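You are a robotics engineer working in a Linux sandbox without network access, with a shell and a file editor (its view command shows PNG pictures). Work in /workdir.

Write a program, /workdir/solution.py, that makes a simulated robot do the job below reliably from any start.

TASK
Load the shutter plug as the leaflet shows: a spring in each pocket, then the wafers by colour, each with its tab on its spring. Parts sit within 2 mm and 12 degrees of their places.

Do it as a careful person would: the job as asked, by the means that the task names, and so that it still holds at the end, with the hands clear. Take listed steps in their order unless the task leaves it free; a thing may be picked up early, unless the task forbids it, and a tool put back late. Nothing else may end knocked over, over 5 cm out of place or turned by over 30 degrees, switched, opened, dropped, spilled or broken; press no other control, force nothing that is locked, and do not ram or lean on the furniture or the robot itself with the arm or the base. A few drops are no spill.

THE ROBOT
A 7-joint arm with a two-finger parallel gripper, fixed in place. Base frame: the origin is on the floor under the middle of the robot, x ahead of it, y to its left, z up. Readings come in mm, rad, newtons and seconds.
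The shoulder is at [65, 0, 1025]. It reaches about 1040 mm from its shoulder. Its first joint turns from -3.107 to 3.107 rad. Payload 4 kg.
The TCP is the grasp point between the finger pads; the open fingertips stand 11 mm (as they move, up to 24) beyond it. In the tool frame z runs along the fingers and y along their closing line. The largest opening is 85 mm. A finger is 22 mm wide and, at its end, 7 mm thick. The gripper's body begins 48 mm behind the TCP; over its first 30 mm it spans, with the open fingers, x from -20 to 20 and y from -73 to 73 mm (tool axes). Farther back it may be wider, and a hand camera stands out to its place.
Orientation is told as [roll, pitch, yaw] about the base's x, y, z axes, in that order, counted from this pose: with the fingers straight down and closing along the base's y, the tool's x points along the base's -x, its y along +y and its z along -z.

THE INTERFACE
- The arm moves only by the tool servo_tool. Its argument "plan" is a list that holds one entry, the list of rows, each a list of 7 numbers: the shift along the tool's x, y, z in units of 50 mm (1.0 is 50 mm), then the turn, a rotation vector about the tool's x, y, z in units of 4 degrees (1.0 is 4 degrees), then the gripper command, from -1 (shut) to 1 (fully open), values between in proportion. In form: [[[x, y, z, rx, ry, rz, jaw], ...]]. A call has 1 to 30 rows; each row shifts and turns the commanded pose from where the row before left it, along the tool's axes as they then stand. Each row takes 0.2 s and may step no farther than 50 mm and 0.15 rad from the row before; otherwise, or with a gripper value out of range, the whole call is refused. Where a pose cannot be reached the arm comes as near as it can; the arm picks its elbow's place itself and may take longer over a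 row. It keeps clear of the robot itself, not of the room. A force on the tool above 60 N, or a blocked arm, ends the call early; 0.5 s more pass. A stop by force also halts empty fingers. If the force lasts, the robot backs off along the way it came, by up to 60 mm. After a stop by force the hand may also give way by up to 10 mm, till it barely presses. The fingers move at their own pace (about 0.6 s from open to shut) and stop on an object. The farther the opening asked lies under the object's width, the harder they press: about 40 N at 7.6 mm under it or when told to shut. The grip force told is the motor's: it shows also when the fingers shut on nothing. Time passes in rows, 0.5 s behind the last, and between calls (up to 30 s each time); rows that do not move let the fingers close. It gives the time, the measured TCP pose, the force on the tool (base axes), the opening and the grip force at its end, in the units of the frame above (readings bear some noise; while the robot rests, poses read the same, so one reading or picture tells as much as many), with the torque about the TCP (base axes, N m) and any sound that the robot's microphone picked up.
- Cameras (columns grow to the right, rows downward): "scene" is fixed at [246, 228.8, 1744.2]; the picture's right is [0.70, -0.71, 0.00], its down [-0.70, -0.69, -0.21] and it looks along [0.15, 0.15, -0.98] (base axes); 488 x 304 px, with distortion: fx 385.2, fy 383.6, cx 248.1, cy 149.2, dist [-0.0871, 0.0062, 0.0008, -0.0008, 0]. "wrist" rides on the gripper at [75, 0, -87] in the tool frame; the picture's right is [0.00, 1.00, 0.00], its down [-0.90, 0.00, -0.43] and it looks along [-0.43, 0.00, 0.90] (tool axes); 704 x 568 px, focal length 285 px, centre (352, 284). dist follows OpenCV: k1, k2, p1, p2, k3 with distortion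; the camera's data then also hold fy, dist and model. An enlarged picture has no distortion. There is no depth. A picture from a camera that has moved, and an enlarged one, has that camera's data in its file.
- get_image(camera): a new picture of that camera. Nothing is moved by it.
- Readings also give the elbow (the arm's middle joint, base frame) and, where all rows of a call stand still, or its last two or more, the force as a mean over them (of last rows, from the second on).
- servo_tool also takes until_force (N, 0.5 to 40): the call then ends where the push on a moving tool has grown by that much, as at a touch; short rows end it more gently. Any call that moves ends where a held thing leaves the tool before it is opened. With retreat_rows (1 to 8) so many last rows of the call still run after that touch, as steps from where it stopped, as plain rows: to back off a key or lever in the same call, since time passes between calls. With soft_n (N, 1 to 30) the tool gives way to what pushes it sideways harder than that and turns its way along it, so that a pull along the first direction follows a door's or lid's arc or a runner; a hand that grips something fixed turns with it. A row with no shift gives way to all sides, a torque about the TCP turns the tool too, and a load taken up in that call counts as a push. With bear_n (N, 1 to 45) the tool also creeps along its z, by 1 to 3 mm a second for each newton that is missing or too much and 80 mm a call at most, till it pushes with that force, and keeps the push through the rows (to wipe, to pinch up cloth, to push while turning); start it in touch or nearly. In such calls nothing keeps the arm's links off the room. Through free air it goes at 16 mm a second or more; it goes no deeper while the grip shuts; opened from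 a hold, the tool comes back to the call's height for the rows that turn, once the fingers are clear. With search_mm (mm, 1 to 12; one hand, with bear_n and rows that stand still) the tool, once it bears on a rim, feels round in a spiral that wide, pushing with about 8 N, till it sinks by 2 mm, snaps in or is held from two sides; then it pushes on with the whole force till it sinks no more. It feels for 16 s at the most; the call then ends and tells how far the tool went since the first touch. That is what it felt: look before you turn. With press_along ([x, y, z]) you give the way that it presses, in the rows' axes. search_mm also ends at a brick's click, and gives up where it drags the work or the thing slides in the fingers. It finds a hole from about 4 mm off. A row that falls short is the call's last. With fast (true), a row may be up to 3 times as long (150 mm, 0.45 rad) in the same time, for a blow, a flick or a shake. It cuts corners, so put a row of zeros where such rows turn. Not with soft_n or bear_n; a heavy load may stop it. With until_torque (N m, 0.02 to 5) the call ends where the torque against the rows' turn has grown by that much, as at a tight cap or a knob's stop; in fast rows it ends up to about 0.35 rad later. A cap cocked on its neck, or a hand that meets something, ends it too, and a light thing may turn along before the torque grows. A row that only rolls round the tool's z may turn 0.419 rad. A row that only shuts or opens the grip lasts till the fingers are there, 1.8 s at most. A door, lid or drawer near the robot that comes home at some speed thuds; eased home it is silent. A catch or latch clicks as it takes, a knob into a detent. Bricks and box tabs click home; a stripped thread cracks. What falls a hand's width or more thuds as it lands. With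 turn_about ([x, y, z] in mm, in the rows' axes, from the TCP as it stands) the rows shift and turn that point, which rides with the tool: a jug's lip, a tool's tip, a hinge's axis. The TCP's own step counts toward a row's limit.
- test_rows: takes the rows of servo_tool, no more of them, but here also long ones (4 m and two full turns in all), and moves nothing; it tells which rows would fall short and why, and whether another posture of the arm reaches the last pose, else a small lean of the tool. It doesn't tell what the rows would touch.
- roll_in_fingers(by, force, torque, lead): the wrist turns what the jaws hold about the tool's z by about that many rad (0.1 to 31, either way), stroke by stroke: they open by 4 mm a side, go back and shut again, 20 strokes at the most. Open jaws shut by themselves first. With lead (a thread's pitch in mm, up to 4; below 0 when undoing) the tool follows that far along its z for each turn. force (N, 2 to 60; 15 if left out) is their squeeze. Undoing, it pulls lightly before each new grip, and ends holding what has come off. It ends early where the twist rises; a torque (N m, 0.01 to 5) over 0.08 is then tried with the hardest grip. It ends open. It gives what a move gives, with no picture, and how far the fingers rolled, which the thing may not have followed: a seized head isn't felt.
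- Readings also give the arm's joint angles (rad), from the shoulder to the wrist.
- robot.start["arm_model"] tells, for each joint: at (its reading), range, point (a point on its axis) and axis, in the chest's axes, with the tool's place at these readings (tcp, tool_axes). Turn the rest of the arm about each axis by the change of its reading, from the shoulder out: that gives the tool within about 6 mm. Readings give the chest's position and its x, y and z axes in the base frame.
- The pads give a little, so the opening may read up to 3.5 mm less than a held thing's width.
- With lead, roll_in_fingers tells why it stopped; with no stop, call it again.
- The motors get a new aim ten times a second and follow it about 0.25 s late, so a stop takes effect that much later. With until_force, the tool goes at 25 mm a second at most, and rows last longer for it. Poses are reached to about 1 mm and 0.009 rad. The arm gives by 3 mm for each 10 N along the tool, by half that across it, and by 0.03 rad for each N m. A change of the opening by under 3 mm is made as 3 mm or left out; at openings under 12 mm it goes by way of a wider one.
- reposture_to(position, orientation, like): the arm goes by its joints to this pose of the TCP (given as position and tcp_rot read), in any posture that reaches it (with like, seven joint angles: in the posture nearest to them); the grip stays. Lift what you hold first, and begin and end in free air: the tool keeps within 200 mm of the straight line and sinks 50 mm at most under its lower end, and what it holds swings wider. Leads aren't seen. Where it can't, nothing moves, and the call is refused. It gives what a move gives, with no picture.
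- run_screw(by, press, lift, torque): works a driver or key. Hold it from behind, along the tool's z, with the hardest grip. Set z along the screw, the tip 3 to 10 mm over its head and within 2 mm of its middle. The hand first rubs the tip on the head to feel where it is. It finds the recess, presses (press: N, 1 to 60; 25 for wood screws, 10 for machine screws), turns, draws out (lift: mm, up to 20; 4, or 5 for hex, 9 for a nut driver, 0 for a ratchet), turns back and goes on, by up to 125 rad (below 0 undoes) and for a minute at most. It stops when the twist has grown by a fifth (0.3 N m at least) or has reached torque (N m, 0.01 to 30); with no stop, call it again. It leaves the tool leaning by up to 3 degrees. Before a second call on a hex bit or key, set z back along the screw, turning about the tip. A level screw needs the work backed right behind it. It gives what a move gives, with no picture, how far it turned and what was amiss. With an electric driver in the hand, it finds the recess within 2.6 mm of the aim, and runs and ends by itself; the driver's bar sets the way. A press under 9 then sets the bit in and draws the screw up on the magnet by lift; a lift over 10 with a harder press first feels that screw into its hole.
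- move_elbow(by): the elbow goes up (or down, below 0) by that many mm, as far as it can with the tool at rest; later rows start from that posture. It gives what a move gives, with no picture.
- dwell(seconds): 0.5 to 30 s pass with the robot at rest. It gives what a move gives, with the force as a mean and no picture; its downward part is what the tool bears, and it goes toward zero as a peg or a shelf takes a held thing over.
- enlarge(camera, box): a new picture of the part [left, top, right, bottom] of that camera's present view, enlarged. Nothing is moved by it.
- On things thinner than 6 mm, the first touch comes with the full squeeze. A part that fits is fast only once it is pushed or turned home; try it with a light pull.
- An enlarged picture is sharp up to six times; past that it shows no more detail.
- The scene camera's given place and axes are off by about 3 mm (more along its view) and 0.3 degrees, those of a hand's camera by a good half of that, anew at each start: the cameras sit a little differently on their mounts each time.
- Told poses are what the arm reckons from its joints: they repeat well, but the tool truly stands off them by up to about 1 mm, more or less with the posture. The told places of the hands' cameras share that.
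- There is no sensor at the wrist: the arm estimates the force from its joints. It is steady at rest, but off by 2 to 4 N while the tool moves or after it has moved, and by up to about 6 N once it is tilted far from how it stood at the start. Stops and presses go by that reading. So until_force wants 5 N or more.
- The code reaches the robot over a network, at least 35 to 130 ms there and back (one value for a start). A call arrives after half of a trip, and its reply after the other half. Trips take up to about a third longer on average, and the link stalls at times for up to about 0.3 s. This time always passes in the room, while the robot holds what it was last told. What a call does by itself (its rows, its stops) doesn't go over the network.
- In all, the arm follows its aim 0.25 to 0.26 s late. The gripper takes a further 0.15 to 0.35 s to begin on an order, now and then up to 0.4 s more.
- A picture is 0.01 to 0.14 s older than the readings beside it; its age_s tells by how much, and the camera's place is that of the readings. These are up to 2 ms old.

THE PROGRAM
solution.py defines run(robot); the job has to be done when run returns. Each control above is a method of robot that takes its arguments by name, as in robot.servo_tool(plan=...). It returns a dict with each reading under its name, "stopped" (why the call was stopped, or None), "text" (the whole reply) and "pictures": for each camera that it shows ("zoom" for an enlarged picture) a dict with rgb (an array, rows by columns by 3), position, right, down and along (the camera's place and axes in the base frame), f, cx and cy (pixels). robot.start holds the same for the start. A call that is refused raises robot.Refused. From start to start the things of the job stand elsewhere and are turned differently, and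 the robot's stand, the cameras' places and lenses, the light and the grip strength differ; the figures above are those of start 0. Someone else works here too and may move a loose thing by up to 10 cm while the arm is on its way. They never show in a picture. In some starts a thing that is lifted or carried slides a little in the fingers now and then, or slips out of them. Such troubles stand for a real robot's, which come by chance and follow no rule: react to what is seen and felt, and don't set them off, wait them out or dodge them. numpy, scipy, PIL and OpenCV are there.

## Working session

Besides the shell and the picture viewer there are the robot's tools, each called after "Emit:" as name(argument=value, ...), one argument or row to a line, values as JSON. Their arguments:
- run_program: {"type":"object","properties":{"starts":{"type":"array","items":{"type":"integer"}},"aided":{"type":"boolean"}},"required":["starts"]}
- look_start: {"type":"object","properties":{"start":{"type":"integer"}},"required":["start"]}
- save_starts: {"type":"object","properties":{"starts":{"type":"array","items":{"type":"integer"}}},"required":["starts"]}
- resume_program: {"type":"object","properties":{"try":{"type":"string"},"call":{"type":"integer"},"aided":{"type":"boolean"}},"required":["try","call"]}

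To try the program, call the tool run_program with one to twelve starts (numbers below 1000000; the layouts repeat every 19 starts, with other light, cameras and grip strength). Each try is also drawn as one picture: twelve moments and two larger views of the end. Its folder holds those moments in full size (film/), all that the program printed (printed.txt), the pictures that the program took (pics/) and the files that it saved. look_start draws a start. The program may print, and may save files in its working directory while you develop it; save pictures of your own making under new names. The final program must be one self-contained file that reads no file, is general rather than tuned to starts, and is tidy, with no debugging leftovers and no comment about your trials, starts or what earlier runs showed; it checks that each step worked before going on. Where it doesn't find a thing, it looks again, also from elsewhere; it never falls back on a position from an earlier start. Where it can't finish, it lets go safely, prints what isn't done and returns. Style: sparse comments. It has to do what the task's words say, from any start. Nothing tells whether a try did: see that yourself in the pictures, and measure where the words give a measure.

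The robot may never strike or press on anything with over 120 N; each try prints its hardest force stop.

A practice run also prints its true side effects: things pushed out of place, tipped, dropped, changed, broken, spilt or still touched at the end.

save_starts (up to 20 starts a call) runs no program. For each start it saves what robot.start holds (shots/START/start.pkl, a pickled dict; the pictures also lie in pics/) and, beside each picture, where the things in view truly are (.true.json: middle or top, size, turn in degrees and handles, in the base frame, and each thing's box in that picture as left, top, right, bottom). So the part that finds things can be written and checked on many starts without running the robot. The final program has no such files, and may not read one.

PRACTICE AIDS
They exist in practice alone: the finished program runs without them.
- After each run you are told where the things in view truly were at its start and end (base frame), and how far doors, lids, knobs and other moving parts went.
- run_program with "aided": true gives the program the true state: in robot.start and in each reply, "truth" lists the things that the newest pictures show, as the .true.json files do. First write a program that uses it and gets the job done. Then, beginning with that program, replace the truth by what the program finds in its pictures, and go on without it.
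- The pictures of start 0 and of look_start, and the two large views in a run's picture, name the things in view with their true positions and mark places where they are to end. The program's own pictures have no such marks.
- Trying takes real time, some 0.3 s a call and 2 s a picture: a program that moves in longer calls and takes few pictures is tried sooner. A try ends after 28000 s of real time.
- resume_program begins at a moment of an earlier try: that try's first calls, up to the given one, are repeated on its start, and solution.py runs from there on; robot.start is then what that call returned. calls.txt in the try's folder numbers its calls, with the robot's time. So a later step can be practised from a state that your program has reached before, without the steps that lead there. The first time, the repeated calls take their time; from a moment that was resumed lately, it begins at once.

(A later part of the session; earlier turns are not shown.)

```bash
cd /workdir && cat src/d_job.py
```

```text
CODE = ('copper', 'brass', 'steel', 'steel', 'copper', 'brass')
SPRING_ORDER = (0, 2, 4, 1, 3, 5)
BENCH, HIGH_LOOK, TILE_LOOK, CLOSE_LOOK = 740.0, 390.0, 250.0, 190.0
WAFER_SEAT, WAFER_GRIP, OVERHANG = 13.0, 9, 9.0
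PLATE, PLATE_HEIGHT = np.array([55, 31.5]), 8.0
AJAR, LEAN, CORNER = 14.0, 68.2, np.array([-11.0, 0, TIP])
PAST_MIDDLE, LEAN_BACK = 1.3, -9.0
TILES = ((-100, 20), (-260, 20), (-260, -100), (-100, -100), (-100, -170), (60, -170), (60, -90), (-260, -170),
         (60, 20), (-400, 20), (-400, -100), (-260, 130), (220, -90), (220, 20), (220, -170), (-100, 130), (60, 130),
         (220, 130), (380, -130), (380, 0))


def tiles_round(x, y):
    return sorted(TILES, key=lambda tile: np.hypot(tile[0] - x, tile[1] - y))


def lean_for(point):
    """How far the hand has to lean outward to reach a point on the bench."""
    for lean in (0, 10, 20):
        R = down(azimuth(point) + 180, lean)
        if stretch(point - R @ [-8, 0, TIP + 15], R) < REACH + 4:
            return lean
    return 30


def finger_thickness(height):
    """A finger grows thicker above its tip."""
    return np.maximum(7.5, (height + 12) / 1.8)


class Unfinished(Exception):
    """The job cannot go on."""


class Job:
    def __init__(self, robot):
        self.robot, self.arm = robot, Arm(robot)
        self.bench, self.wood, self.rack, self.metals, self.askew = BENCH, None, None, {}, []
        self.empty, self.felt, self.open, self.seated, self.right = list(range(6)), set(), list(range(6)), set(), set()
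        self.held, self.missed, self.misses, self.presses = np.array([0, 0, TIP + 4]), None, 0, 0
        self.chance = np.random.default_rng(0)
        self.search_for(glints, 10, TILES)

    def place(self, x, y, z):
        return self.plug + rz(self.yaw) @ [x, y, z]

    def move(self, point, offset, yaw, lean=0.0):
        """Takes a point of the tool over everything on the bench to the given place."""
        leaning = lean or self.arm.R[2, 2] > -0.99
        self.arm.go(point - down(yaw, lean) @ offset, yaw, lean, self.bench + (130 if leaning else 100))

    def look_down(self, point, height, yaw, width=118, aside=(0, 0)):
        camera = np.append(point[:2], self.bench + height) + down(yaw)[:, :2] @ aside
        tool, out = camera - down(yaw) @ self.arm.mount, rz(self.yaw)[:, 1]
        tool += max(NEAREST - (tool - SHOULDER) @ out, 0) * out
        self.move(within_reach(tool, down(yaw)), np.zeros(3), yaw)
        return self.arm.look(point if width else None, width)

    def overview(self, x=0, y=70):
        tag('over')  #D
        view = self.look_down(self.place(x, y, 0), HIGH_LOOK, self.yaw - 90, None)
        return view, Map(view, self.place(0, 0, -AXIS_HEIGHT), self.yaw, (420, 260), 1.5)

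    def hover(self, place):
        self.arm.go(within_reach(np.append(place[:2], READY[2]), FLIP), azimuth(place) - 180)

    def measure_mount(self, places):
        """Finds how the hand camera sits, over the first of these places where the shut fingers show clearly."""
        self.arm.jaw = -1.0
        for k, place in enumerate(places):
            self.hover(place)
            mount, share = find_mount(self.arm.zoom([11, 0, 3], 118))
            log('mount', mount, share)  #D
            if share > 0.96 - 0.025 * k:
                self.arm.mount = mount
                return
        raise Missed('the fingers do not show clearly')

    def find_plug(self):
        arm = self.arm
        spots = cradle_spots(self.robot.get_image(camera='scene')['pictures']['scene'], BENCH)
        places = [spot + rz(azimuth(spot)) @ [x, y, 0] for spot in spots for x, y in ((40, 0), (90, 60), (90, -60))]
        places += [SHOULDER + rz(azimuth(arm.p) + turn) @ [600, 0, 0] for turn in (0, 35, 70, -35, -70)]
        arm.unwind()
        self.measure_mount(places)
        arm.grip(85)
        for place in places:
            self.hover(place)
            for ring in blue_spots(arm.look(), BENCH, place)[:6]:
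                view = arm.look(ring)
                self.plug, self.yaw, share = fit_plug(view, *rough_plug(view, ring), 12)
                log('plug', self.plug, self.yaw, share)  #D
                if share > 0.6:
                    self.neutral = plug_grey(view, self.plug, self.yaw)
                    return
        raise Unfinished('the plug was not found')

    def measure_plug(self, yaw, reach=45):
        """Fits the plug from close by, with the hand turned as it will work there."""
        fits = []
        self.move(self.place(0, 0, 40), [10, 0, TIP], yaw)
        for height in (36, 24):
            self.arm.go(self.place(0, 0, height) - self.arm.R @ [10, 0, TIP])
            tag('plug')  #D
            view = self.arm.look(self.place(0, 0, 10))
            fits.append(fit_plug(view, self.plug, self.yaw, reach, self.open))
            log('fit', fits[-1])  #D
        fits = [fit for fit in fits if fit[2] > 0.55]
        if not fits:
            raise Missed('the plug is not where it was')
        self.plug, self.yaw = np.mean([fit[0] for fit in fits], axis=0), np.mean([fit[1] for fit in fits])
        self.measured, self.bench = self.plug, self.plug[2] - AXIS_HEIGHT

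    def plug_shift(self, view, x, ys, pockets):
        """How far the plug is off along and across its axis, by the best of the fits from these starts; its share."""
        plug, _, share = max((fit_plug(view, self.place(x, y, 0), self.yaw, 0, self.open, pockets, True) for y in ys),
                             key=lambda fit: fit[2])
        return *(plug - self.plug) @ rz(self.yaw)[:, :2], share

    def follow_plug(self, view):
        """Corrects the plug's place from where the hand works; its cradle keeps it from moving far across."""
        x, y, share = self.plug_shift(view, 0, (0, -0.5, 0.5), self.open)
        log('follow', np.array([x, y, 0]), share)  #D
        across = (self.place(x, y, 0) - self.measured) @ rz(self.yaw)[:, 1]
        if share > 0.55:
            self.plug = self.place(x, y * (abs(across) < 1.1), 0)

    def get_bearings(self):
        self.find_plug()
        self.measure_plug(self.yaw)
        _, flat = self.overview()
        self.wood = Wood(flat.rgb[flat.away(self.place(0, -60, 0)) < 130], self.neutral)
        self.leaflet_room = room_map(flat, leaflet_area(flat, self.wood))
        self.front = front_edge(flat)
        self.cradle, self.ledge = self.plug.copy(), self.place(-PLATE[0], 0, PLATE_HEIGHT - AXIS_HEIGHT)
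        log('front', self.front)  #D

    def on_bench(self, point):
        return (point - self.plug) @ rz(self.yaw)[:, 1] > self.front + 8 and self.leaflet_room(point)[0] > -4

    def can_work(self, point, yaw, spare=7):
        """Whether the hand, turned so, keeps clear of the leaflet and of the end of its last joint's range."""
        return self.leaflet_room(point + 100 * down(yaw)[:, 0])[0] > -25 and abs(wrap(yaw - azimuth(point))) >= spare

    def search_for(self, sign, apart, tiles):
        """Begins the search for a new kind of part."""
        self.sign, self.apart, self.tiles, self.rounds = sign, apart, list(tiles), 0
        self.spots, self.awkward, self.dismissed = [], [], []

    def survey(self, point):
        """Notes the places round a point that may hold a part of the kind that is being loaded."""
        tag('tile')  #D
        view = self.look_down(point, TILE_LOOK, self.yaw - 90, 264)
        for spot in spots_in(view, self.bench, self.wood, self.sign, self.apart, 4 if self.rounds else 35):
            log('spot', (spot - self.plug) @ rz(self.yaw))  #D
            known = any(np.linalg.norm((spot - other)[:2]) < 10 for other in self.spots + self.awkward + self.dismissed)
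            if not known and self.on_bench(spot) and not self.on_cradle(view.lift(spot, self.plug[2] + 8)):
                self.spots.append(spot)

    def survey_on(self, what):
        """Surveys the next part of the bench; when all were seen it begins anew, elsewhere and up to the leaflet."""
        if self.tiles:
            point = self.place(*self.tiles.pop(0), -AXIS_HEIGHT)
            if self.leaflet_room(point)[0] > -60:
                self.survey(point)
            return
        self.rounds += 1
        if self.rounds > 3:
            raise Unfinished(f'no {what} was found')
        self.tiles = [(x + 30 * self.rounds, y - 20 * self.rounds) for x, y in TILES]
        self.dismissed, self.rack = [], None

    def on_cradle(self, points):
        return (abs((points - self.place(6.5, 0, 0)) @ rz(self.yaw)[:, :2]) < [35.5, 18]).all(-1)

    def beside_cradle(self, points):
        return (abs((points - self.cradle) @ rz(self.yaw)[:, :2]) > PLATE + 4).any(-1)

    def sight_spring(self, spot):
        """Finds a spring from above: (view, point, yaw, floor), or None."""
        self.arm.jaw = jaw_for(AJAR)
        floor = np.append(spot[:2], self.bench)
        tag('sight')  #D
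        view = self.look_down(floor, CLOSE_LOOK, self.yaw - 90)
        found = spring_at(view, floor, 11, self.wood)
        if found is None:
            return None
        point, yaw = found
        rise = min(self.cradle_height(point), PLATE_HEIGHT)
        if self.wood.other(Map(view, point, 0, 12, 0.4)).mean() > 0.45:
            tag('sight2')  #D
            aside = self.look_down(point, CLOSE_LOOK, self.yaw - 90, aside=(0, 35))
            again = spring_at(aside, np.append(point[:2], self.bench), 11, self.wood)
            if again:
                seen = height_of(view, point, aside, again[0]) - point[2]
                log('rise', seen, rise)  #D
                rise = seen if rise + 4 < seen < 45 else rise
        return view, view.lift(point, point[2] + rise), yaw, self.bench + rise

    def things_near(self, view, point, floor):
        """Points on the tops of what stands round a spring."""
        flat = Map(view, np.append(point[:2], floor), 0, 45, 0.25)
        tops = self.bench + self.cradle_height(flat.points)
        if floor == self.bench:
            tops[flat.wider_than(self.wood.other(flat), 6) & self.beside_cradle(flat.points)] += RACK_HEIGHT
        for spot in self.spots + self.awkward:
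            if np.linalg.norm((spot - point)[:2]) > 7:
                tops[(flat.away(spot) < 4) & (tops < floor + 3)] = floor + SPRING_TOP
        return np.dstack([flat.points[..., :2], tops])[(tops > floor + 3) & (flat.away(point) > 3)][::3]

    def best_grip(self, things, tips, grips):
        """The best of these grips (yaw, the part's x in the tool, opening, cost), as (room, yaw, x, opening)."""
        things, rated = things - tips, []
        thickness = finger_thickness(things[:, 2])
        for yaw, x, opening, cost in grips:
            along, across = abs(things @ down(yaw)[:, :2] + [x, 0]).T
            room = np.maximum(along - 11, across - opening / 2 - thickness).min(initial=4)
            tool = tips - x * down(yaw)[:, 0]
            merit = room + 2 * min(room - 1, 0) - 0.004 * abs(wrap(yaw - self.yaw)) - cost
            if self.can_work(tool, yaw, 0):
                rated.append((merit + self.can_work(tool, yaw), room, yaw, x, opening))
        if not rated:
            raise Missed('the leaflet is in the way')
        return max(rated)[1:]

    def free_place(self):
        """A clear place on the bench, and a yaw at which the hand can lean over there."""
        _, flat = self.overview(0, -20)
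        large = flat.wider_than(self.wood.other(flat), 8)
        things = large | (self.wood.metal(flat) > 0.8)
        for spot in self.spots + self.awkward:
            things |= flat.away(spot) < 4
        room = room_map(flat, things | ~flat.seen)
        knuckle_room = room_map(flat, large & ((flat.points - self.plug) @ rz(self.yaw)[:, 1] > self.front + 5))
        hand = np.array([(u, v, 0) for u in range(-170, 21, 10) for v in (-20, 0, 20)])
        knuckles = np.array([(u, v, 0) for u in range(-110, -59, 10) for v in (-32, 32)])
        places = [(self.place(x, y, -AXIS_HEIGHT), self.yaw + turn) for x in range(-160, 161, 20)
                  for y in np.arange(min(self.front + 45, -70), -50, 10) for turn in (0, 180)]

        def merit(place):
            point, level, R = place[0], down(place[1]), down(place[1], LEAN)
            x, y, _ = (point - self.plug) @ rz(self.yaw)
            clear = min(room(point + hand @ level.T).min(), knuckle_room(point + knuckles @ level.T).min(), 30)
            return (clear + 0.2 * min(y - self.front, 75) - 0.03 * np.hypot(x, y + 90)
                    - 10 * max(stretch(point - R @ CORNER, R) - REACH + 5, 0))

        return max(places, key=merit)

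    def check_hold(self, width, slack=0.8):
        if abs(self.arm.gap - width) > slack:
            raise Missed('the fingers do not hold the part')

    def take_standing(self, view, top, floor, lean=0.0):
        """Takes up a standing spring by its top; gives its foot's place in the tool."""
        arm, foot = self.arm, top - SPRING_TOP * UP
        yaws = azimuth(top) + np.arange(165, 196, 3) if lean else self.yaw + np.arange(0, 360, 3)
        things = self.things_near(view, top, floor)
        room, yaw, _, _ = self.best_grip(things, top - 6.5 * UP, [(yaw, 7.5, AJAR, 0) for yaw in yaws])
        log('grip', room, yaw, lean)  #D
        back = 4 if room < 2.5 else 0
        offset = np.array([np.clip(8.5 - room, 7.5, 9.3) + back, 0, TIP + 6.5 - SPRING_TOP])
        up = -down(yaw, lean)[:, 2]
        self.move(top + 20 * up, offset, yaw, lean)
        arm.align(offset, top + 16 * up)
        if not arm.lower(6, 10):
            raise Missed('something is in the way of the fingers')
        if back:
            arm.shift(back, 0, 0)
        held = self.held = arm.R.T @ (foot - arm.p) * [1, 0, 1]
        arm.grip(0)
        log('held', held, arm.gap)  #D
        self.check_hold(4.0)
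        arm.shift(0, 0, -15, 5, 0)
        return held

    def set_down(self, place, held, yaw, lean=0.0, over=True):
        """Sets what is held on the bench, with the tool's point held at that place, and lets go."""
        arm, R = self.arm, down(yaw, lean)
        if over:
            self.move(place + 35 * UP, held, yaw, lean * (lean < 40))
        arm.go(place + 25 * UP - R @ held, yaw, lean)
        arm.go(place + 6 * UP - R @ held)
        tag('down'); arm.look(arm.at(held), 160)  #D
        arm.touch(np.round(-2.2 * R[2]), 30)
        log('set down', arm.at(held) - place)  #D
        if lean > 40:
            arm.shift(2, 0, -1)
            arm.grip(arm.gap - 1.5)
            arm.grip(arm.gap + 1.6)
        arm.grip(arm.gap + 10)
        arm.shift(0, 0, -25, 5)

    def lay_out(self, view, middle, yaw, floor, place, heading):
        """Moves a lying spring to a place, its length along the heading. Where it lies close, the grip is aslant."""
        arm, grips = self.arm, []
        things, under = self.things_near(view, middle, floor), np.append(middle[:2], floor)
        width = lambda turn: abs(rz(turn - yaw)[:2, 0]) @ [4, 11]
        for turn in (*(yaw + np.arange(0, 360, 90)), *(self.yaw + np.arange(0, 360, 5))):
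            skew, wide = abs((turn - yaw + 45) % 90 - 45), max(width(turn) + 8, AJAR)
< truncated lines 302-685 >
...ag_wafer(self, things, body):
        """Draws a wafer away from what keeps the fingers from it, with the shut fingertips pressed on it."""
        arm, top = self.arm, body[body[:, 2] > body[:, 2].max() - 3].mean(0)
        walls = cKDTree(things[things[:, 2] > top[2], :2])
        room = lambda points, most: min(walls.query(points[:, :2])[0].min(), most)
        pad = np.array([(u, v, 0) for u in range(-11, 12, 2) for v in range(-7, 8, 2)])
        plans = []
        for yaw, x, (u, v) in product(range(0, 360, 15), (0, 8, -8), ((1, 0), (-1, 0), (0, 1), (0, -1))):
            R = down(yaw)
            if self.can_work(top, yaw):
                clear = min(room(top + (pad + [s * u - x, s * v, 0]) @ R.T, 2.5) for s in (0, 10, 20))
                gain = sum(room(body + R @ [s * u, s * v, 0], 10) for s in (4, 10, 20))
                merit = 20 * clear + gain - abs(x) / 4 + self.chance.uniform(0, self.misses)
                plans.append((merit, clear, yaw, x, u, v))
        _, clear, yaw, x, u, v = max(plans)
        log('drag', clear, yaw, x, down(yaw) @ [u, v, 0] @ rz(self.yaw))  #D
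        if clear < 1.5:
            raise Missed('the fingers have no room at the wafer')
        arm.jaw = -1.0
        self.move(top + 30 * UP, [x, 0, TIP], yaw)
        arm.align([x, 0, TIP], top + 12 * UP)
        arm.touch((0, 0, 2), 20)
        tag('drag'); arm.look(top, 160)  #D
        if arm.at([0, 0, TIP])[2] > body[:, 2].max() + 2.5:
            raise Missed('something is in the way of the fingers')
        arm.shift(0, 0, 1)
        for _ in range(4):
            if arm.shift(5 * u, 5 * v, 0, 2) @ [u, v, 0] > 2.5:
                break
        tag('drag'); arm.look(top, 160)  #D
        arm.shift(0, 0, -15, 5)
        return top + down(yaw) @ [12 * u, 12 * v, 0]

    def regrip_flat(self, middle, side):
        """Lays a wafer that is held flat on the cradle's plate, its top overhanging, and takes it anew aslant.

        Its top lies toward that side of the tool's x. Gives its lower end's place in the tool.
        """
        arm, along = self.arm, rz(self.yaw)[:, 0]
        on_edge = [middle + side * (11 - OVERHANG), 0, TIP]
        self.move(self.ledge + 14 * UP, on_edge, self.yaw + 90 - 90 * side)
        arm.align(on_edge, self.ledge + 6 * UP)
        arm.touch((0, 0, 2), 12)
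        log('laid', (arm.at(on_edge) - self.ledge) @ rz(self.yaw), arm.gap)  #D
        foot = arm.at(on_edge) + (22 - OVERHANG) * along + UP
        arm.grip(22)
        tag('prop'); arm.look(self.ledge, 160)  #D
        on_edge = [9.5 - OVERHANG, 0, TIP]
        self.move(self.ledge + 14 * UP, on_edge, self.yaw, LEAN - 92)
        arm.align(on_edge, self.ledge + 6 * UP)
        arm.touch((1, 0, 2), 12)
        tag('prop'); arm.look(self.ledge, 160)  #D
        arm.grip(9)
        log('regrip', (arm.at(on_edge) - self.ledge) @ rz(self.yaw), arm.gap)  #D
        tag('prop'); arm.look(self.ledge, 160)  #D
        self.check_hold(14.0, 1.5)
        foot = arm.R.T @ (foot - arm.p) * [1, 0, 1]
        arm.shift(-4, 0, -10)
        return foot

    def shift_wafer(self, things, body, turn, place, heading):
        """Brings a loose wafer one step nearer to standing free; gives its new place."""
        arm = self.arm
        depth, tips, width, yaw, pinch = self.best_wafer_grip(things, body, turn)
        log('shift', depth, tips - body.mean(0), width, yaw, pinch)  #D
        if depth < 0.8:
            return self.drag_wafer(things, body)
        self.reach_round(body, tips, width, yaw)
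        top, body, middle = turn[:, 1] @ arm.R, (body - arm.p) @ arm.R, self.held[0]
        if pinch == 2:
            arm.grip(0)
        holds = 1.2 < arm.gap < width + 2 if pinch == 2 else arm.pinch(width)
        tilt = np.degrees(np.arctan2(top[0], -top[2]))
        log('flat held', arm.gap, arm.at([0, 0, TIP]) - tips, 'tilt', tilt, middle)  #D
        if not holds or arm.shift(0, 0, -8)[2] < -5:
            arm.grip(arm.gap + 10)
            raise Missed('the fingers do not hold the wafer')
        if pinch == 0 and abs(arm.gap - 14) < 1 and abs(abs(tilt) - 90) < 10 and abs(middle) < 6:
            foot, lean = self.regrip_flat(middle, np.sign(tilt)), LEAN
        else:
            lean = min(tilt, LEAN) if -35 < tilt < (110 if pinch else 50) else LEAN if abs(tilt) > 135 else 0
            lean *= pinch != 1
            up = down(heading, lean)[2]
            lowest = min((body @ up).min(), CORNER @ up, CORNER * [-1, 1, 1] @ up)
            foot = (body.mean(0) + up * (lowest - body.mean(0) @ up)) * [1, 0, 1]
        self.set_down(place, foot, heading, lean)
        return place

    def loose_wafer(self, spot, slot):
        """(top, direction of the tab) once the slot's wafer at this spot stands ready to be taken, or None."""
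        free = None
        for _ in range(10):
            self.arm.unwind()
            found = self.sight_wafer(np.append(spot[:2], self.bench + 15), 12, [CODE[slot]])
            if found is None:
                if free:
                    self.survey(spot)
                return None
            things, body, turn = found
            self.spots = []
            if turn[2, 1] > 0.985:
                if self.grip_from_above(things, body, bearing(-side_of(slot) * turn[:, 0]), 4, True)[0] > WAFER_GRIP:
                    return (body - WAFER @ turn.T)[0] + 11 * turn[:, 1], turn[:, 0]
            free = free or self.free_place()
            spot = self.shift_wafer(things, body, turn, *free)
        raise Missed('the wafer does not stand up')

    def clear_plug(self):
        """Takes away a wafer that lies on the plug or its cradle; False if there is none."""
        found = self.sight_wafer(self.place(3, 0, 0), 36, CODE, self.plug[2] - 3)
        if found:
            self.spots.insert(0, self.shift_wafer(*found, *self.free_place()))
        return bool(found)

    def fetch_wafer(self, slot):
        """Takes up the slot's wafer by its faces; gives the place of its lower end in the tool."""
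        arm, offset = self.arm, np.array([4.0, 0, TIP - WAFER_GRIP])
        found, stale = None, self.rack is not None
        while found is None:
            loose = bool(self.spots)
            if loose:
                self.dismissed.append(self.spots.pop(0))
                found = self.loose_wafer(self.dismissed[-1], slot)
            else:
                found = self.racked_wafer(CODE[slot])
                if found or self.spots:
                    continue
                if stale:
                    self.rack, stale = None, False
                else:
                    self.survey_on(f'{CODE[slot]} wafer')
        self.dismissed = []
        top, tab = found
        on_wood = top[2] < self.bench + 26
        if on_wood:
            top[2] = self.bench + 22
        self.move(top + (WAFER_GRIP + 9) * UP, offset, bearing(-side_of(slot) * tab))
        tag('lpre' if loose else 'pre')  #D
        seen, share = wafer_from_side(arm.look(top), top, arm.R, on_wood)
        log('side', loose, on_wood, top, (seen - top) @ arm.R, share)  #D
        if share > (0.35 if on_wood else 0.5) and np.linalg.norm(seen - top) < 3.5:
            top = seen
        elif not loose:
            self.askew.append(top)
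            raise Missed('the wafer is not where it was')
        arm.align(offset, top + (WAFER_GRIP + 4) * UP)
        if not arm.lower(7, WAFER_GRIP - 3):
            raise Missed('something is in the way of the fingers')
        held = self.held = arm.R.T @ (top - 22 * UP - arm.p) * [1, 0, 1]
        arm.grip(0)
        log('held', held, arm.gap)  #D
        self.check_hold(2.0)
        arm.shift(0, 0, -15, 3, 0)
        return held

    def seat_wafer(self, slot, held):
        """Sets the wafer's end into its slot, as far as the fingers clear the others, and lets it down."""
        arm = self.arm
        goal = lambda: self.place((slot - 2.5) * PITCH, -0.17 - 0.28 * side_of(slot), 17.5)
        self.move(goal() + 8 * UP, held, self.yaw - 90)
        self.check_hold(2.0)
        tag('wheld')  #D
        self.follow_plug(arm.look(self.place((slot - 2.5) * PITCH, 0, 10)))
        tries = [(0, 0), (0.6, 0), (-0.6, 0), (0, 0.5), (0, -0.5), (1.2, 0), (-1.2, 0)]
        for _ in range(len(tries)):
            arm.align(held + [*tries[0], 0], goal())
            log('slot', slot, *tries[0], (arm.at(held) - self.plug) @ rz(self.yaw))  #D
            if arm.lower(*np.diff(np.round(np.linspace(0, self.tips_over_seat() - 2, 6)))):
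                log('release', (arm.at(held) - self.plug) @ rz(self.yaw), self.tips_over_seat())  #D
                arm.shift(0, 0, -2)
                tag('wrel'); arm.look(self.place((slot - 2.5) * PITCH, 0, 10))  #D
                arm.grip(AJAR)
                arm.shift(0, 0, -14, 4)
                return self.press_down(slot)
            log('blocked at', (arm.at(held) - self.plug) @ rz(self.yaw))  #D
            if arm.at(held)[2] < self.plug[2] + 7:
                # It stands on the spring: a stroke sets that upright, and the next try keeps farther from it.
                arm.stroke(2 * side_of(slot))
                held = held + [0.6 * side_of(slot), 0, 0]
            else:
                tries.pop(0)
            arm.shift(0, 0, -round(goal()[2] - arm.at(held)[2] + 2))
            tag('wblock'); arm.look(self.place((slot - 2.5) * PITCH, 0, 10))  #D
            self.check_hold(2.0)
        raise Missed('the wafer does not go into its slot')

    def seat_of(self, slot):
        return self.place((slot - 2.5) * PITCH, 0, WAFER_SEAT)

    def tips_over_seat(self):
        return self.arm.at([0, 0, TIP])[2] - self.plug[2] - WAFER_SEAT

    def press_down(self, slot):
        """Brings the shut fingertips down to where a seated wafer's top is, in case it has stuck on its way."""
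        arm = self.arm
        tag('wcheck'); arm.look(arm.at([4, 0, 40]))  #D
        arm.grip(0)
        for _ in range(3):
            way = round(self.tips_over_seat() - 0.3)
            if way < 1 or arm.lower(*[3] * (way // 3), *[1] * (way % 3)):
                break
            log('stuck', self.tips_over_seat())  #D
            # Drawing its top toward the tab levers its foot off the pocket's floor.
            arm.stroke(3 * side_of(slot))
        log('pressed', self.tips_over_seat())  #D
        stuck = self.tips_over_seat() > 1.6
        arm.shift(0, 0, -20, 5, 0)
        if stuck:
            return self.pull_wafer(self.seat_of(slot), self.yaw)
        self.seated.add(slot)
        self.open = [other for other in self.open if other != slot]

    def press_again(self, slot):
        self.move(self.seat_of(slot) + 19 * UP, [4, 0, TIP], self.yaw - 90)
        self.press_down(slot)

    def press_raised(self):
        """Presses down a wafer that is seen to stand higher than the others; False if there is none."""
        tag('level')  #D
        view = self.look_down(self.place(0, 0, 11), CLOSE_LOOK, self.yaw, 150, (0, -130))
        ends = wafer_ends(view, self.plug, self.yaw)
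        log('ends', ends, ends.max() - np.median(ends))  #D
        if ends.max() < np.median(ends) + 1.2:
            return False
        slot = int(ends.argmax())
        self.seated.discard(slot)
        self.presses += 1
        if self.presses > 4:
            raise Unfinished('a wafer stays too high')
        self.press_again(slot)
        return True

    def pull_wafer(self, top, yaw):
        """Takes a wafer that is not right out of its slot, in the plug or the rack, and sets it on the bench."""
        arm, offset = self.arm, np.array([0, 0, TIP])
        place, heading = self.free_place()
        arm.grip(9)
        self.move(top + 26 * UP, offset, yaw - 90)
        arm.align(offset, top + 20 * UP)
        arm.touch((0, 0, 2), 40)
        self.held = offset + [0, 0, 20]
        arm.grip(0)
        log('pulled', arm.gap, arm.at(offset) - top)  #D
        self.check_hold(2.0)
        arm.shift(0, 0, -30, 3, 0)
        self.set_down(place, self.held, heading)
        self.spots.insert(0, place)

    def next_wafer(self):
        """Loads one more wafer, or takes out one that is wrong; False when all are in or a spring is missing."""
        tag('slots')  #D
        view, plug = self.inspect(self.yaw - 90)
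        states = slot_states(view, plug, self.yaw, plug_grey(view, plug, self.yaw))
        log('tabs', states)  #D
        self.open = [slot for slot in range(6) if states[slot] is None]
        self.seated -= set(self.open)
        self.right = {slot for slot in self.seated if slot in self.right or states[slot] == (CODE[slot], True)}
        odd = any(states[slot] != ((CODE[slot], True) if slot in self.seated else None) for slot in range(6))
        if odd and self.clear_plug():
            return True
        for slot in range(6):
            if states[slot] not in (None, (CODE[slot], True)) and slot not in self.right:
                self.seated.discard(slot)
                self.pull_wafer(self.seat_of(slot), self.yaw)
                return True
            if states[slot] and slot not in self.seated:
                self.press_again(slot)
                return True
        pockets = pocket_states(view, plug, self.yaw, self.open)
        self.empty = [slot for slot in self.open if pockets[slot] == 'empty']
        if self.empty:
            return False
        if not self.open:
            return self.press_raised()
        self.seat_wafer(self.open[0], self.fetch_wafer(self.open[0]))
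        return True

    def work(self):
        self.repeat(self.get_bearings)
        self.repeat(self.next_spring)
        self.repeat(lambda: self.measure_plug(self.yaw - 90, 20))
        for _ in range(3):
            self.search_for(patches, 16, tiles_round(100, -60))
            self.repeat(self.next_wafer)
            if not self.empty:
                self.move(self.place(0, 0, 40), [10, 0, TIP], self.yaw); tag('end'); self.arm.look(self.place(0, 0, 10))  #D
                return
            self.search_for(glints, 10, tiles_round(0, -60))
            self.repeat(self.next_spring)
        raise Unfinished('the springs do not stay in')

    def withdraw(self):
        """Leaves the hand empty and well above the bench."""
        for step in (self.let_go, lambda: self.arm.rise(READY[2])):
            try:
                step()
            except (Missed, ValueError, self.robot.Refused) as problem:
                print('While withdrawing:', problem)


def run(robot):
    job = Job(robot)
    try:
        job.work()
        print('Done: six springs and six wafers are in.')
    except Exception as problem:
        if not isinstance(problem, Unfinished): traceback.print_exc(file=sys.stdout)  #D
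        springs = [slot + 1 for slot in sorted(job.empty)]
        wafers = [slot + 1 for slot in range(6) if slot not in job.seated]
        print(f'Not done ({problem}). Counted from the blue end, springs {springs} and wafers {wafers} are not in.')
    job.withdraw()
```

```bash
cd /workdir && sed -n 300,690p src/d_job.py
```

```text
        for turn in (*(yaw + np.arange(0, 360, 90)), *(self.yaw + np.arange(0, 360, 5))):
            skew, wide = abs((turn - yaw + 45) % 90 - 45), max(width(turn) + 8, AJAR)
            for x in (0, 3, -3, 5, -5, 7, -7, 8, -8, 9, -9, 10, -10):
                cost = 0.02 * abs(x) - 0.2 * width(turn) + skew / 15 + 1.5 * max(abs(x) + min(skew / 10, 3) - 8, 0)
                cost += self.chance.uniform(0, 0.1 * self.misses)
                grips += [(turn, x, wide, cost), (turn, x, wide - 4, cost + 1.5)]
        room, turn, x, opening = self.best_grip(things, under, grips)
        log('flat grip', room, turn - yaw, x, opening, (under - self.plug) @ rz(self.yaw), yaw - self.yaw)  #D
        if room < -2.5:
            raise Missed('the fingers have no room at the spring')
        held = self.held = np.array([x, 0, TIP])
        back = np.sign(x) * 2 * (room < 1.5 and abs(x) > 6)
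        steps = [7] * int(np.ceil((things[:, 2].max(initial=floor + 7) - floor - 1) / 7))
        arm.jaw = jaw_for(opening)
        self.move(under + (sum(steps) + 11) * UP, held + [back, 0, 0], turn)
        arm.align(held + [back, 0, 0], under + (sum(steps) + 5) * UP)
        if not arm.lower(*steps):
            raise Missed('something is in the way of the fingers')
        if back:
            arm.shift(back, 0, 0)
        arm.touch_floor((0, 0, 2), held, floor, 3 if floor == self.bench else 5)
        tag('flat'); arm.look(arm.at(held), 160)  #D
        if width(turn) > 6:
            arm.grip(width(turn) - 5)
        # A spring that is not held by its ends may turn square between the fingers.
        if width(turn) <= 6 or arm.gap < width(turn) - 3.5:
            arm.grip(0)
        log('flat held', arm.gap, arm.at(held) - under)  #D
        self.check_hold(7.5, 4.7)
        arm.shift(0, 0, -3 - sum(steps), 3, 0)
        self.set_down(place, held, heading + (turn - yaw) * (arm.gap > 5))

    def take_by_corner(self, point, heading, width):
        """Grips a lying part with the hand leaning far over, the fingers' lower corners at a point of the bench."""
        arm = self.arm
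        arm.jaw = jaw_for(max(width + 8, AJAR))
        self.move(point + 25 * UP, CORNER, heading, LEAN)
        arm.align(CORNER, point + 12 * UP)
        arm.shift(-8, 0, 3)
        tag('corner'); arm.look(point, 118)  #D
        arm.touch_floor((-2, 0, 1), CORNER, self.bench)
        log('corner', (arm.at(CORNER) - point) @ down(heading))  #D
        tag('corner'); arm.look(point, 118)  #D
        arm.grip(max(width - 5, 0))
        tag('corner'); arm.look(point, 118)  #D
        log('corner held', arm.gap)  #D
        self.check_hold(width, 1.8)
        arm.shift(25, 0, -10, 4)

    def set_right(self, spot):
        """Stands a lying, raised or far spring on a clear part of the bench."""
        self.arm.unwind()
        place, heading = self.free_place()
        log('free', (place - self.plug) @ rz(self.yaw), heading)  #D
        found = self.sight_spring(spot)
        if found is None:
            return
        view, point, yaw, floor = found
        if yaw is None:
            lean = lean_for(point)
            self.set_down(place, self.take_standing(view, point, floor, lean), heading, lean)
        else:
            self.lay_out(view, point, yaw, floor, place, heading)
        self.spots.insert(0, place)
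        self.arm.unwind()
        found = yaw is not None and self.sight_spring(place)
        if not found or found[2] is None:
            return
        skew = (found[2] - heading + 90) % 180 - 90
        if abs(skew) > 25:
            return
        heading += skew
        middle, R = np.append(found[1][:2], self.bench), down(heading, LEAN)
        # The pads have to cover the spring's middle, or they squeeze it out.
        self.take_by_corner(middle + PAST_MIDDLE * down(heading)[:, 0], heading, 4)
        foot = CORNER + R.T @ ((5.5 - PAST_MIDDLE) * down(heading)[:, 0] + 2 * UP)
        self.set_down(place, foot, heading, LEAN_BACK, False)

    def fetch_spring(self, wanted):
        """Takes up a spring; those that stand on the bench within easy reach come first."""
        while True:
            if self.spots:
                spot = self.spots.pop(0)
                found = self.sight_spring(spot)
                if found:
                    view, point, yaw, floor = found
                    if yaw is None and floor == self.bench and not lean_for(point):
                        return self.take_standing(view, point, floor)
                    if all(np.linalg.norm(point - other) > 4 for other in self.awkward):
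                        self.awkward.append(point)
            elif self.awkward and (len(self.awkward) >= wanted or not self.tiles):
                self.set_right(self.awkward.pop(0))
            else:
                self.survey_on('further spring')

    def seat_spring(self, slot, held):
        """Lowers the spring just outside its pocket, draws it in against the pocket's wall and lets it down."""
        arm, side = self.arm, side_of(slot)
        goal = lambda: self.place((slot - 2.5) * PITCH, side * (POCKET_Y + 1.4), 13.9)
        self.move(goal() + 14 * UP, held, self.yaw)
        self.check_hold(4.0)
        tag('held')  #D
        self.follow_plug(arm.look(self.place(0, 0, 10), 130))
        for along in (0, 0.6, -0.6, 1.2, -1.2):
            arm.align(held + [along, 0, 0], goal())
            log('slot', slot, along, (arm.at(held) - self.plug) @ rz(self.yaw))  #D
            if arm.lower(6):
                arm.shift(0, -2 * side, 0)
                log('drawn', (arm.at(held) - self.plug) @ rz(self.yaw))  #D
                if side * (arm.at(held) - self.plug) @ rz(self.yaw)[:, 1] > POCKET_Y - 0.1:
                    arm.shift(0, -side, 0)
                if arm.lower(3) or arm.at(held)[2] < self.plug[2] + 5.8:
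                    log('release', (arm.at(held) - self.plug) @ rz(self.yaw), arm.reply['contact_force'])  #D
                    arm.grip(AJAR)
                    arm.shift(0, 0, -20, 5, 0)
                    return
            log('blocked at', (arm.at(held) - self.plug) @ rz(self.yaw))  #D
            tag('sblock'); arm.look(self.place(0, 0, 10), 130)  #D
            arm.shift(0, 0, -round(goal()[2] - arm.at(held)[2] + 2))
            self.check_hold(4.0)
        raise Missed('the spring does not go into its pocket')

    def inspect(self, yaw):
        """Looks straight down on the plug, which may have slid in its cradle; gives the picture and its place there."""
        self.arm.jaw = jaw_for(AJAR)
        for width in (160, 264, 160):
            view = self.look_down(self.place(-3, 0, 9), CLOSE_LOOK, yaw, width)
            slid = slid_by(view, self.plug, self.yaw)
            if slid is None:
                continue
            x, y, share = self.plug_shift(view, slid, np.arange(-3, 3.1, 0.6), range(6))
            log('slid', slid, np.array([x, y, 0]), share)  #D
            if share < 0.25 and abs(slid) > 2:
                continue
            plug = self.place(x, y, 0) if share > 0.4 else self.place(slid, 0, 0)
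            self.plug = self.place(slid * (abs(slid) > 0.7), 0, 0)
            if width == 160:
                return view, plug
        raise Missed('the plug is not seen clearly')

    def reseat_spring(self, slot):
        """Feels for a spring that stands out of its pocket and, if there is one, puts it in anew."""
        arm, offset = self.arm, np.array([7.5, 0, TIP])
        mouth = self.place((slot - 2.5) * PITCH, side_of(slot) * POCKET_Y, PLUG_R + 0.7)
        arm.jaw = jaw_for(AJAR)
        self.move(mouth + 16 * UP, offset, self.yaw)
        arm.align(offset, mouth + 12 * UP)
        arm.lower(6, 3, 3)
        self.held = offset + [0, 0, 7]
        arm.grip(0)
        arm.shift(0, 0, -15, 5, 0)
        log('perched', slot, arm.gap)  #D
        if arm.gap > 2:
            self.seat_spring(slot, self.held)
        else:
            self.felt.add(slot)

    def clear_spring(self, view, ignore):
        """Takes away a spring that lies on the plug or its cradle; False if there is none."""
        arm = self.arm
        middle, yaw, score = coil_at(view, self.place(3, 0, 4), 36, self.wood, ignore)
        log('stray', (middle - self.plug) @ rz(self.yaw), yaw, score)  #D
        if score < 0.06 or not self.on_cradle(middle):
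            return False
        tag('stray2')  #D
        aside = self.look_down(self.place(-3, 0, 9), CLOSE_LOOK, self.yaw, 200, (-40, 0))
        height = height_of(view, middle, aside, coil_at(aside, middle, 12, self.wood, ignore)[0]) - self.bench
        log('stray height', height)  #D
        if 0 < height < 28:
            self.spots.append(view.lift(middle, self.bench + PLATE_HEIGHT))
            return False
        line = np.linspace(-5.5, 5.5, 12)[:, None] * rz(yaw)[:, 0]
        floors = self.cradle_height(middle + line)
        line += view.lift(middle, self.bench + np.median(floors) + 2)
        line[:, 2] += (floors - np.median(floors)).clip(0)
        body = (line[:, None] + 2 * np.vstack([rz(yaw).T[1:], -rz(yaw).T[1:]])).reshape(-1, 3)
        things = Map(view, middle, 0, 45, 1.0).points.reshape(-1, 3)
        things[:, 2] = self.bench + self.cradle_height(things)
        grips = []
        for turn, x in product(range(0, 360, 90), range(-12, 13)):
            depth, tips, width = self.grip_from_above(things, body, yaw + turn, x, True)
            merit = min(depth, 4) - abs(x) / 8 - width / 5 + self.chance.uniform(0, 0.2 * self.misses)
            grips.append((merit, tips, width, yaw + turn))
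        _, tips, width, yaw = max(grips, key=lambda grip: grip[0])
        log('stray grip', _, (tips - self.plug) @ rz(self.yaw), width, yaw)  #D
        place, heading = self.free_place()
        self.reach_round(body, tips, width, yaw)
        arm.grip(max(width - 5, 0))
        log('stray held', arm.gap)  #D
        self.check_hold(width, 1.8)
        arm.shift(0, 0, -15, 3, 0)
        self.set_down(place, self.held, heading)
        self.spots.insert(0, place)
        return True

    def next_spring(self):
        """Loads one more spring; False when all are in."""
        tag('check')  #D
        view, plug = self.inspect(self.yaw)
        states = pocket_states(view, plug, self.yaw, self.open)
        empty = self.empty = [slot for slot in SPRING_ORDER if states.get(slot) == 'empty']
        perched = [slot for slot in SPRING_ORDER if states.get(slot) == 'perched' and slot not in self.felt]
        if not perched and not empty:
            return False
        loaded = [(slot, POCKET_Y, 7.5) for slot in range(6) if states.get(slot, 'filled') == 'filled']
        loaded += [(slot, y, 12) for slot in self.seated for y in (-4, 0, 4)]
        loaded = [plug + rz(self.yaw) @ [(slot - 2.5) * PITCH, side_of(slot) * y, z] for slot, y, z in loaded]
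        if self.clear_spring(view, loaded):
            return True
        if perched:
            self.reseat_spring(perched[0])
        else:
            self.felt.discard(empty[0])
            self.seat_spring(empty[0], self.fetch_spring(len(empty)))
        return True

    def repeat(self, step):
        """Repeats a step till it finds nothing left to do."""
        self.misses = 0
        while self.misses < 30 and self.arm.reply['t'] < 6000:
            try:
                if self.missed is not None:
                    self.recover()
                if not step():
                    return
            except (Missed, ValueError, self.robot.Refused) as miss:
                print('Trying again:', miss)
                if not isinstance(miss, Missed): traceback.print_exc(file=sys.stdout)  #D
                log('MISSED', miss, self.arm.p, self.arm.gap, self.arm.reply['joint angles'])  #D
                self.misses += 1
                if self.missed is None:
                    self.missed = self.arm.p
        raise Unfinished('too many attempts failed')

    def let_go(self):
        """Backs off and puts down what is still held."""
        arm = self.arm
        arm.read(arm.reply, sync=True)
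        arm.rise(arm.p[2] + 25)
        tag('missed'); arm.look(arm.at([5, 0, 35]), 200)  #D
        if arm.gap > 1 and arm.reply['grasp_force'] > 5:
            arm.unwind()
            self.missed, heading = self.free_place()
            self.set_down(self.missed, self.held, heading)

    def recover(self):
        """Frees the hand after a miss and looks for what may have fallen there."""
        self.let_go()
        self.arm.unwind()
        self.dismissed, self.rack = [], None
        if self.wood:
            self.survey(self.missed)
            self.spots.sort(key=lambda spot: np.linalg.norm((spot - self.missed)[:2]))
        self.missed = None

    def find_rack(self):
        self.arm.jaw, self.metals = 1.0, {}
        for x, y in ((80, 40), (120, 130), (80, -60), (-120, 40)):
            view, _ = self.overview(x, y)
            self.rack = find_rack(view, self.place(80, -40, RACK_HEIGHT - AXIS_HEIGHT), self.wood)
            log('rack', self.rack)  #D
            if self.rack:
                centre, yaw = self.rack
                self.rack = centre, self.yaw + (yaw - self.yaw + 90) % 180 - 90
                return
        raise Unfinished('the wafer rack was not found')

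    def racked_wafer(self, metal):
        """(top, direction of the tab) of a wafer of this metal in the rack, or None; one that is askew is set aside."""
        if self.rack is None:
            self.find_rack()
        self.arm.jaw = jaw_for(AJAR)
        for k in sorted(range(6), key=lambda k: self.metals.get(k) != metal):
            if self.metals.get(k, metal) != metal:
                continue
            centre, yaw = self.rack
            along = [(k - 2.5) * RACK_PITCH, 0, WAFER_TOP - RACK_HEIGHT]
            top = centre + rz(yaw) @ along
            tag('wafer')  #D
            found = wafer_from_above(self.look_down(top, CLOSE_LOOK, yaw - 90), top, yaw)
            log('wafer', k, found)  #D
            self.metals[k] = found and found[3]
            if found:
                top, yaw, tab = found[:3]
                self.rack = top - rz(yaw) @ along, yaw
                if self.metals[k] == metal:
                    self.metals[k] = None
                    if tab and all(np.linalg.norm(top - other) > 3 for other in self.askew):
                        return top, tab * rz(yaw)[:, 1]
                    return self.pull_wafer(top, yaw)

    def cradle_height(self, points):
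        """How high the cradle, the plug and its wafers stand over the bench at these places."""
        x, y, _ = np.moveaxis((points - self.cradle) @ rz(self.yaw), -1, 0)
        along, y = (points - self.plug) @ rz(self.yaw)[:, 0], abs(y)
        barrel = lambda radius: (y < radius) * (AXIS_HEIGHT + np.sqrt(np.maximum(radius ** 2 - y ** 2, 0)))
        plate = PLATE_HEIGHT * (abs(x) < PLATE[0]) * (y < PLATE[1])
        bolts = 12.5 * (np.hypot(abs(x) - 46, y - 22.5) < 5.3)
        walls = AXIS_HEIGHT * (abs(x - 2.2) < 20) * (y < 17.5)
        fork = 41 * (abs(x - 30) < 9) * (y < 11.5)
        wafers = (AXIS_HEIGHT + WAFER_SEAT) * np.isin(np.round(along / PITCH + 2.5), list(self.seated)) * (y < 6)
        return np.maximum.reduce([plate, bolts, walls, fork, wafers, barrel(PLUG_R) * (abs(along) < 23),
                                  barrel(13.3) * (abs(along + 26) < 3.5)])

    def sight_wafer(self, near, reach, metals, over=0):
        """Finds a loose wafer of one of these metals from three sides: (things round it, body, axes), or None."""
        self.arm.jaw = jaw_for(AJAR)
        tag('three', 3)  #D
        views = [self.look_down(near, CLOSE_LOOK, self.yaw - 90, 190, aside) for aside in ((0, 0), (85, 85), (85, -85))]
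        seen = Outlines(views, near, self.bench, self.wood)
        for _ in range(3):
            seeds = seen.seeds(reach)
            seeds = seeds[seeds[:, 2] > over]
            if len(seeds) < 20:
                break
            middle, turn, share = seen.fit(seeds)
            body = WAFER @ turn.T + middle
            log('pose', (middle - self.plug) @ rz(self.yaw) + [0, 0, 36], turn[2], share, len(seeds), metal_of(seen.colour(middle, turn), self.neutral))  #D
            if share < 0.72:
                break
            tops, others = self.things_round(seen, body)
            floors = tops[cKDTree(tops[:, :2]).query(body[:, :2], 21)[1], 2]
            under_ring = ((body - self.plug) @ rz(self.yaw)[:, 0] < -17) & (body[:, 2] < self.plug[2] - 13)
            sunk = ((floors.min(1) > body[:, 2] + 3) & ~(under_ring & self.on_cradle(body))).mean() > 0.12
            sure = share > 0.9 or middle[2] < self.bench + 22
            log('sunk', sunk, sure)  #D
            if sure and not sunk and metal_of(seen.colour(middle, turn), self.neutral) in metals:
                # A wafer that seems to lie a little under its support lies on it.
                under = np.median(floors[:, 0]) + 1 - middle[2]
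                return np.vstack([tops, others]), body + under * (0 < under < 4) * UP, turn
            seen.erase(body)

    def things_round(self, seen, body):
        """Points round a wafer: on the tops of bench, cradle and racks, and on other wafers."""
        flat = Map(seen.views[0], np.append(body.mean(0)[:2], self.bench + RACK_HEIGHT), 0, 45, 1.0)
        racks = flat.wider_than(flat.closed(flat.wider_than(self.wood.other(flat), 8), 16), 12)
        racks &= self.beside_cradle(flat.points)
        tops, others = flat.points.copy(), seen.others(body)
        tops[..., 2] = self.bench + np.where(racks, RACK_HEIGHT, self.cradle_height(tops))
        return tops.reshape(-1, 3), others[self.beside_cradle(others)]

    def grip_from_above(self, things, body, yaw, x, faces):
        """Plans a grip from above with the part's middle at the tool's x: (depth, place of the tips, width)."""
        R = down(yaw)
        origin = body.mean(0) - x * R[:, 0]
        between = abs((body - origin) @ R[:, 0]) < 11
        if between.mean() < 0.3 or not self.can_work(origin, yaw):
            return -99, origin, 0
        body = body[between]
        across = (body - origin) @ R[:, 1]
        origin, width = origin + (across.max() + across.min()) / 2 * R[:, 1], np.ptp(across)
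        along, out = abs((things - origin) @ R[:, :2]).T
        swept = (along < 12.5) & (out > min(width, 14) / 2 - 1)
        # Above its tip a finger grows thicker.
        out = out - max(width + 6, AJAR) / 2
        clear = things[:, 2] - np.where(out < 8.5, 0, 1.8 * out - 12)
        tips = max(clear[swept].max(initial=self.bench), body[:, 2].min(), body[:, 2].max() - 12)
        sides = [body] if faces else [body[across < across.min() + 1], body[across > across.max() - 1]]
        return min(side[:, 2].max() for side in sides) - tips, np.append(origin[:2], tips), width

    def reach_round(self, body, tips, width, yaw):
        """Brings the open fingers down on both sides of a loose part, as far as they can go."""
        arm, over = self.arm, np.append(tips[:2], body[:, 2].max() + 4)
        arm.jaw = jaw_for(max(width + 6, AJAR))
        self.move(over + 6 * UP, [0, 0, TIP], yaw)
        arm.align([0, 0, TIP], over)
        arm.touch((0, 0, 2), over[2] - tips[2] + 4, False)
        tag('flat'); arm.look(body.mean(0), 160)  #D
        x, _, z = ((body - arm.p) @ arm.R).T
        self.held = np.array([(x.max() + x.min()) / 2, 0, max(z.max(), TIP)])

    def best_wafer_grip(self, things, body, turn):
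        """The best grip: (depth, place of the tips, width, yaw, pinched parts: 0 sides, 1 ends, 2 faces)."""
        grips = []
        for axis, square, x in product(range(3), (-90, 90), range(-12, 13, 2)):
            if abs(turn[2, axis]) < 0.75:
                yaw = bearing(turn[:, axis]) + square
                depth, tips, width = self.grip_from_above(things, body, yaw, x, axis == 2)
                # The narrow ends slip from under the fingertips unless these reach well past them.
                depth -= 2.5 * (axis == 1)
                merit = (3 * np.clip(depth - 1.2, -9, 0) + min(depth, 8) / 4 + (0, -2, 1)[axis] - abs(x + 2) / 8
                         + turn[:, 1] @ down(yaw)[:, 0] / 2 + self.chance.uniform(0, 0.1 * self.misses))
                grips.append((merit, depth, tips, width, yaw, axis))
        return max(grips, key=lambda grip: grip[0])[1:]

    def drag_wafer(self, things, body):
        """Draws a wafer away from what keeps the fingers from it, with the shut fingertips pressed on it."""
        arm, top = self.arm, body[body[:, 2] > body[:, 2].max() - 3].mean(0)
        walls = cKDTree(things[things[:, 2] > top[2], :2])
        room = lambda points, most: min(walls.query(points[:, :2])[0].min(), most)
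        pad = np.array([(u, v, 0) for u in range(-11, 12, 2) for v in range(-7, 8, 2)])
```

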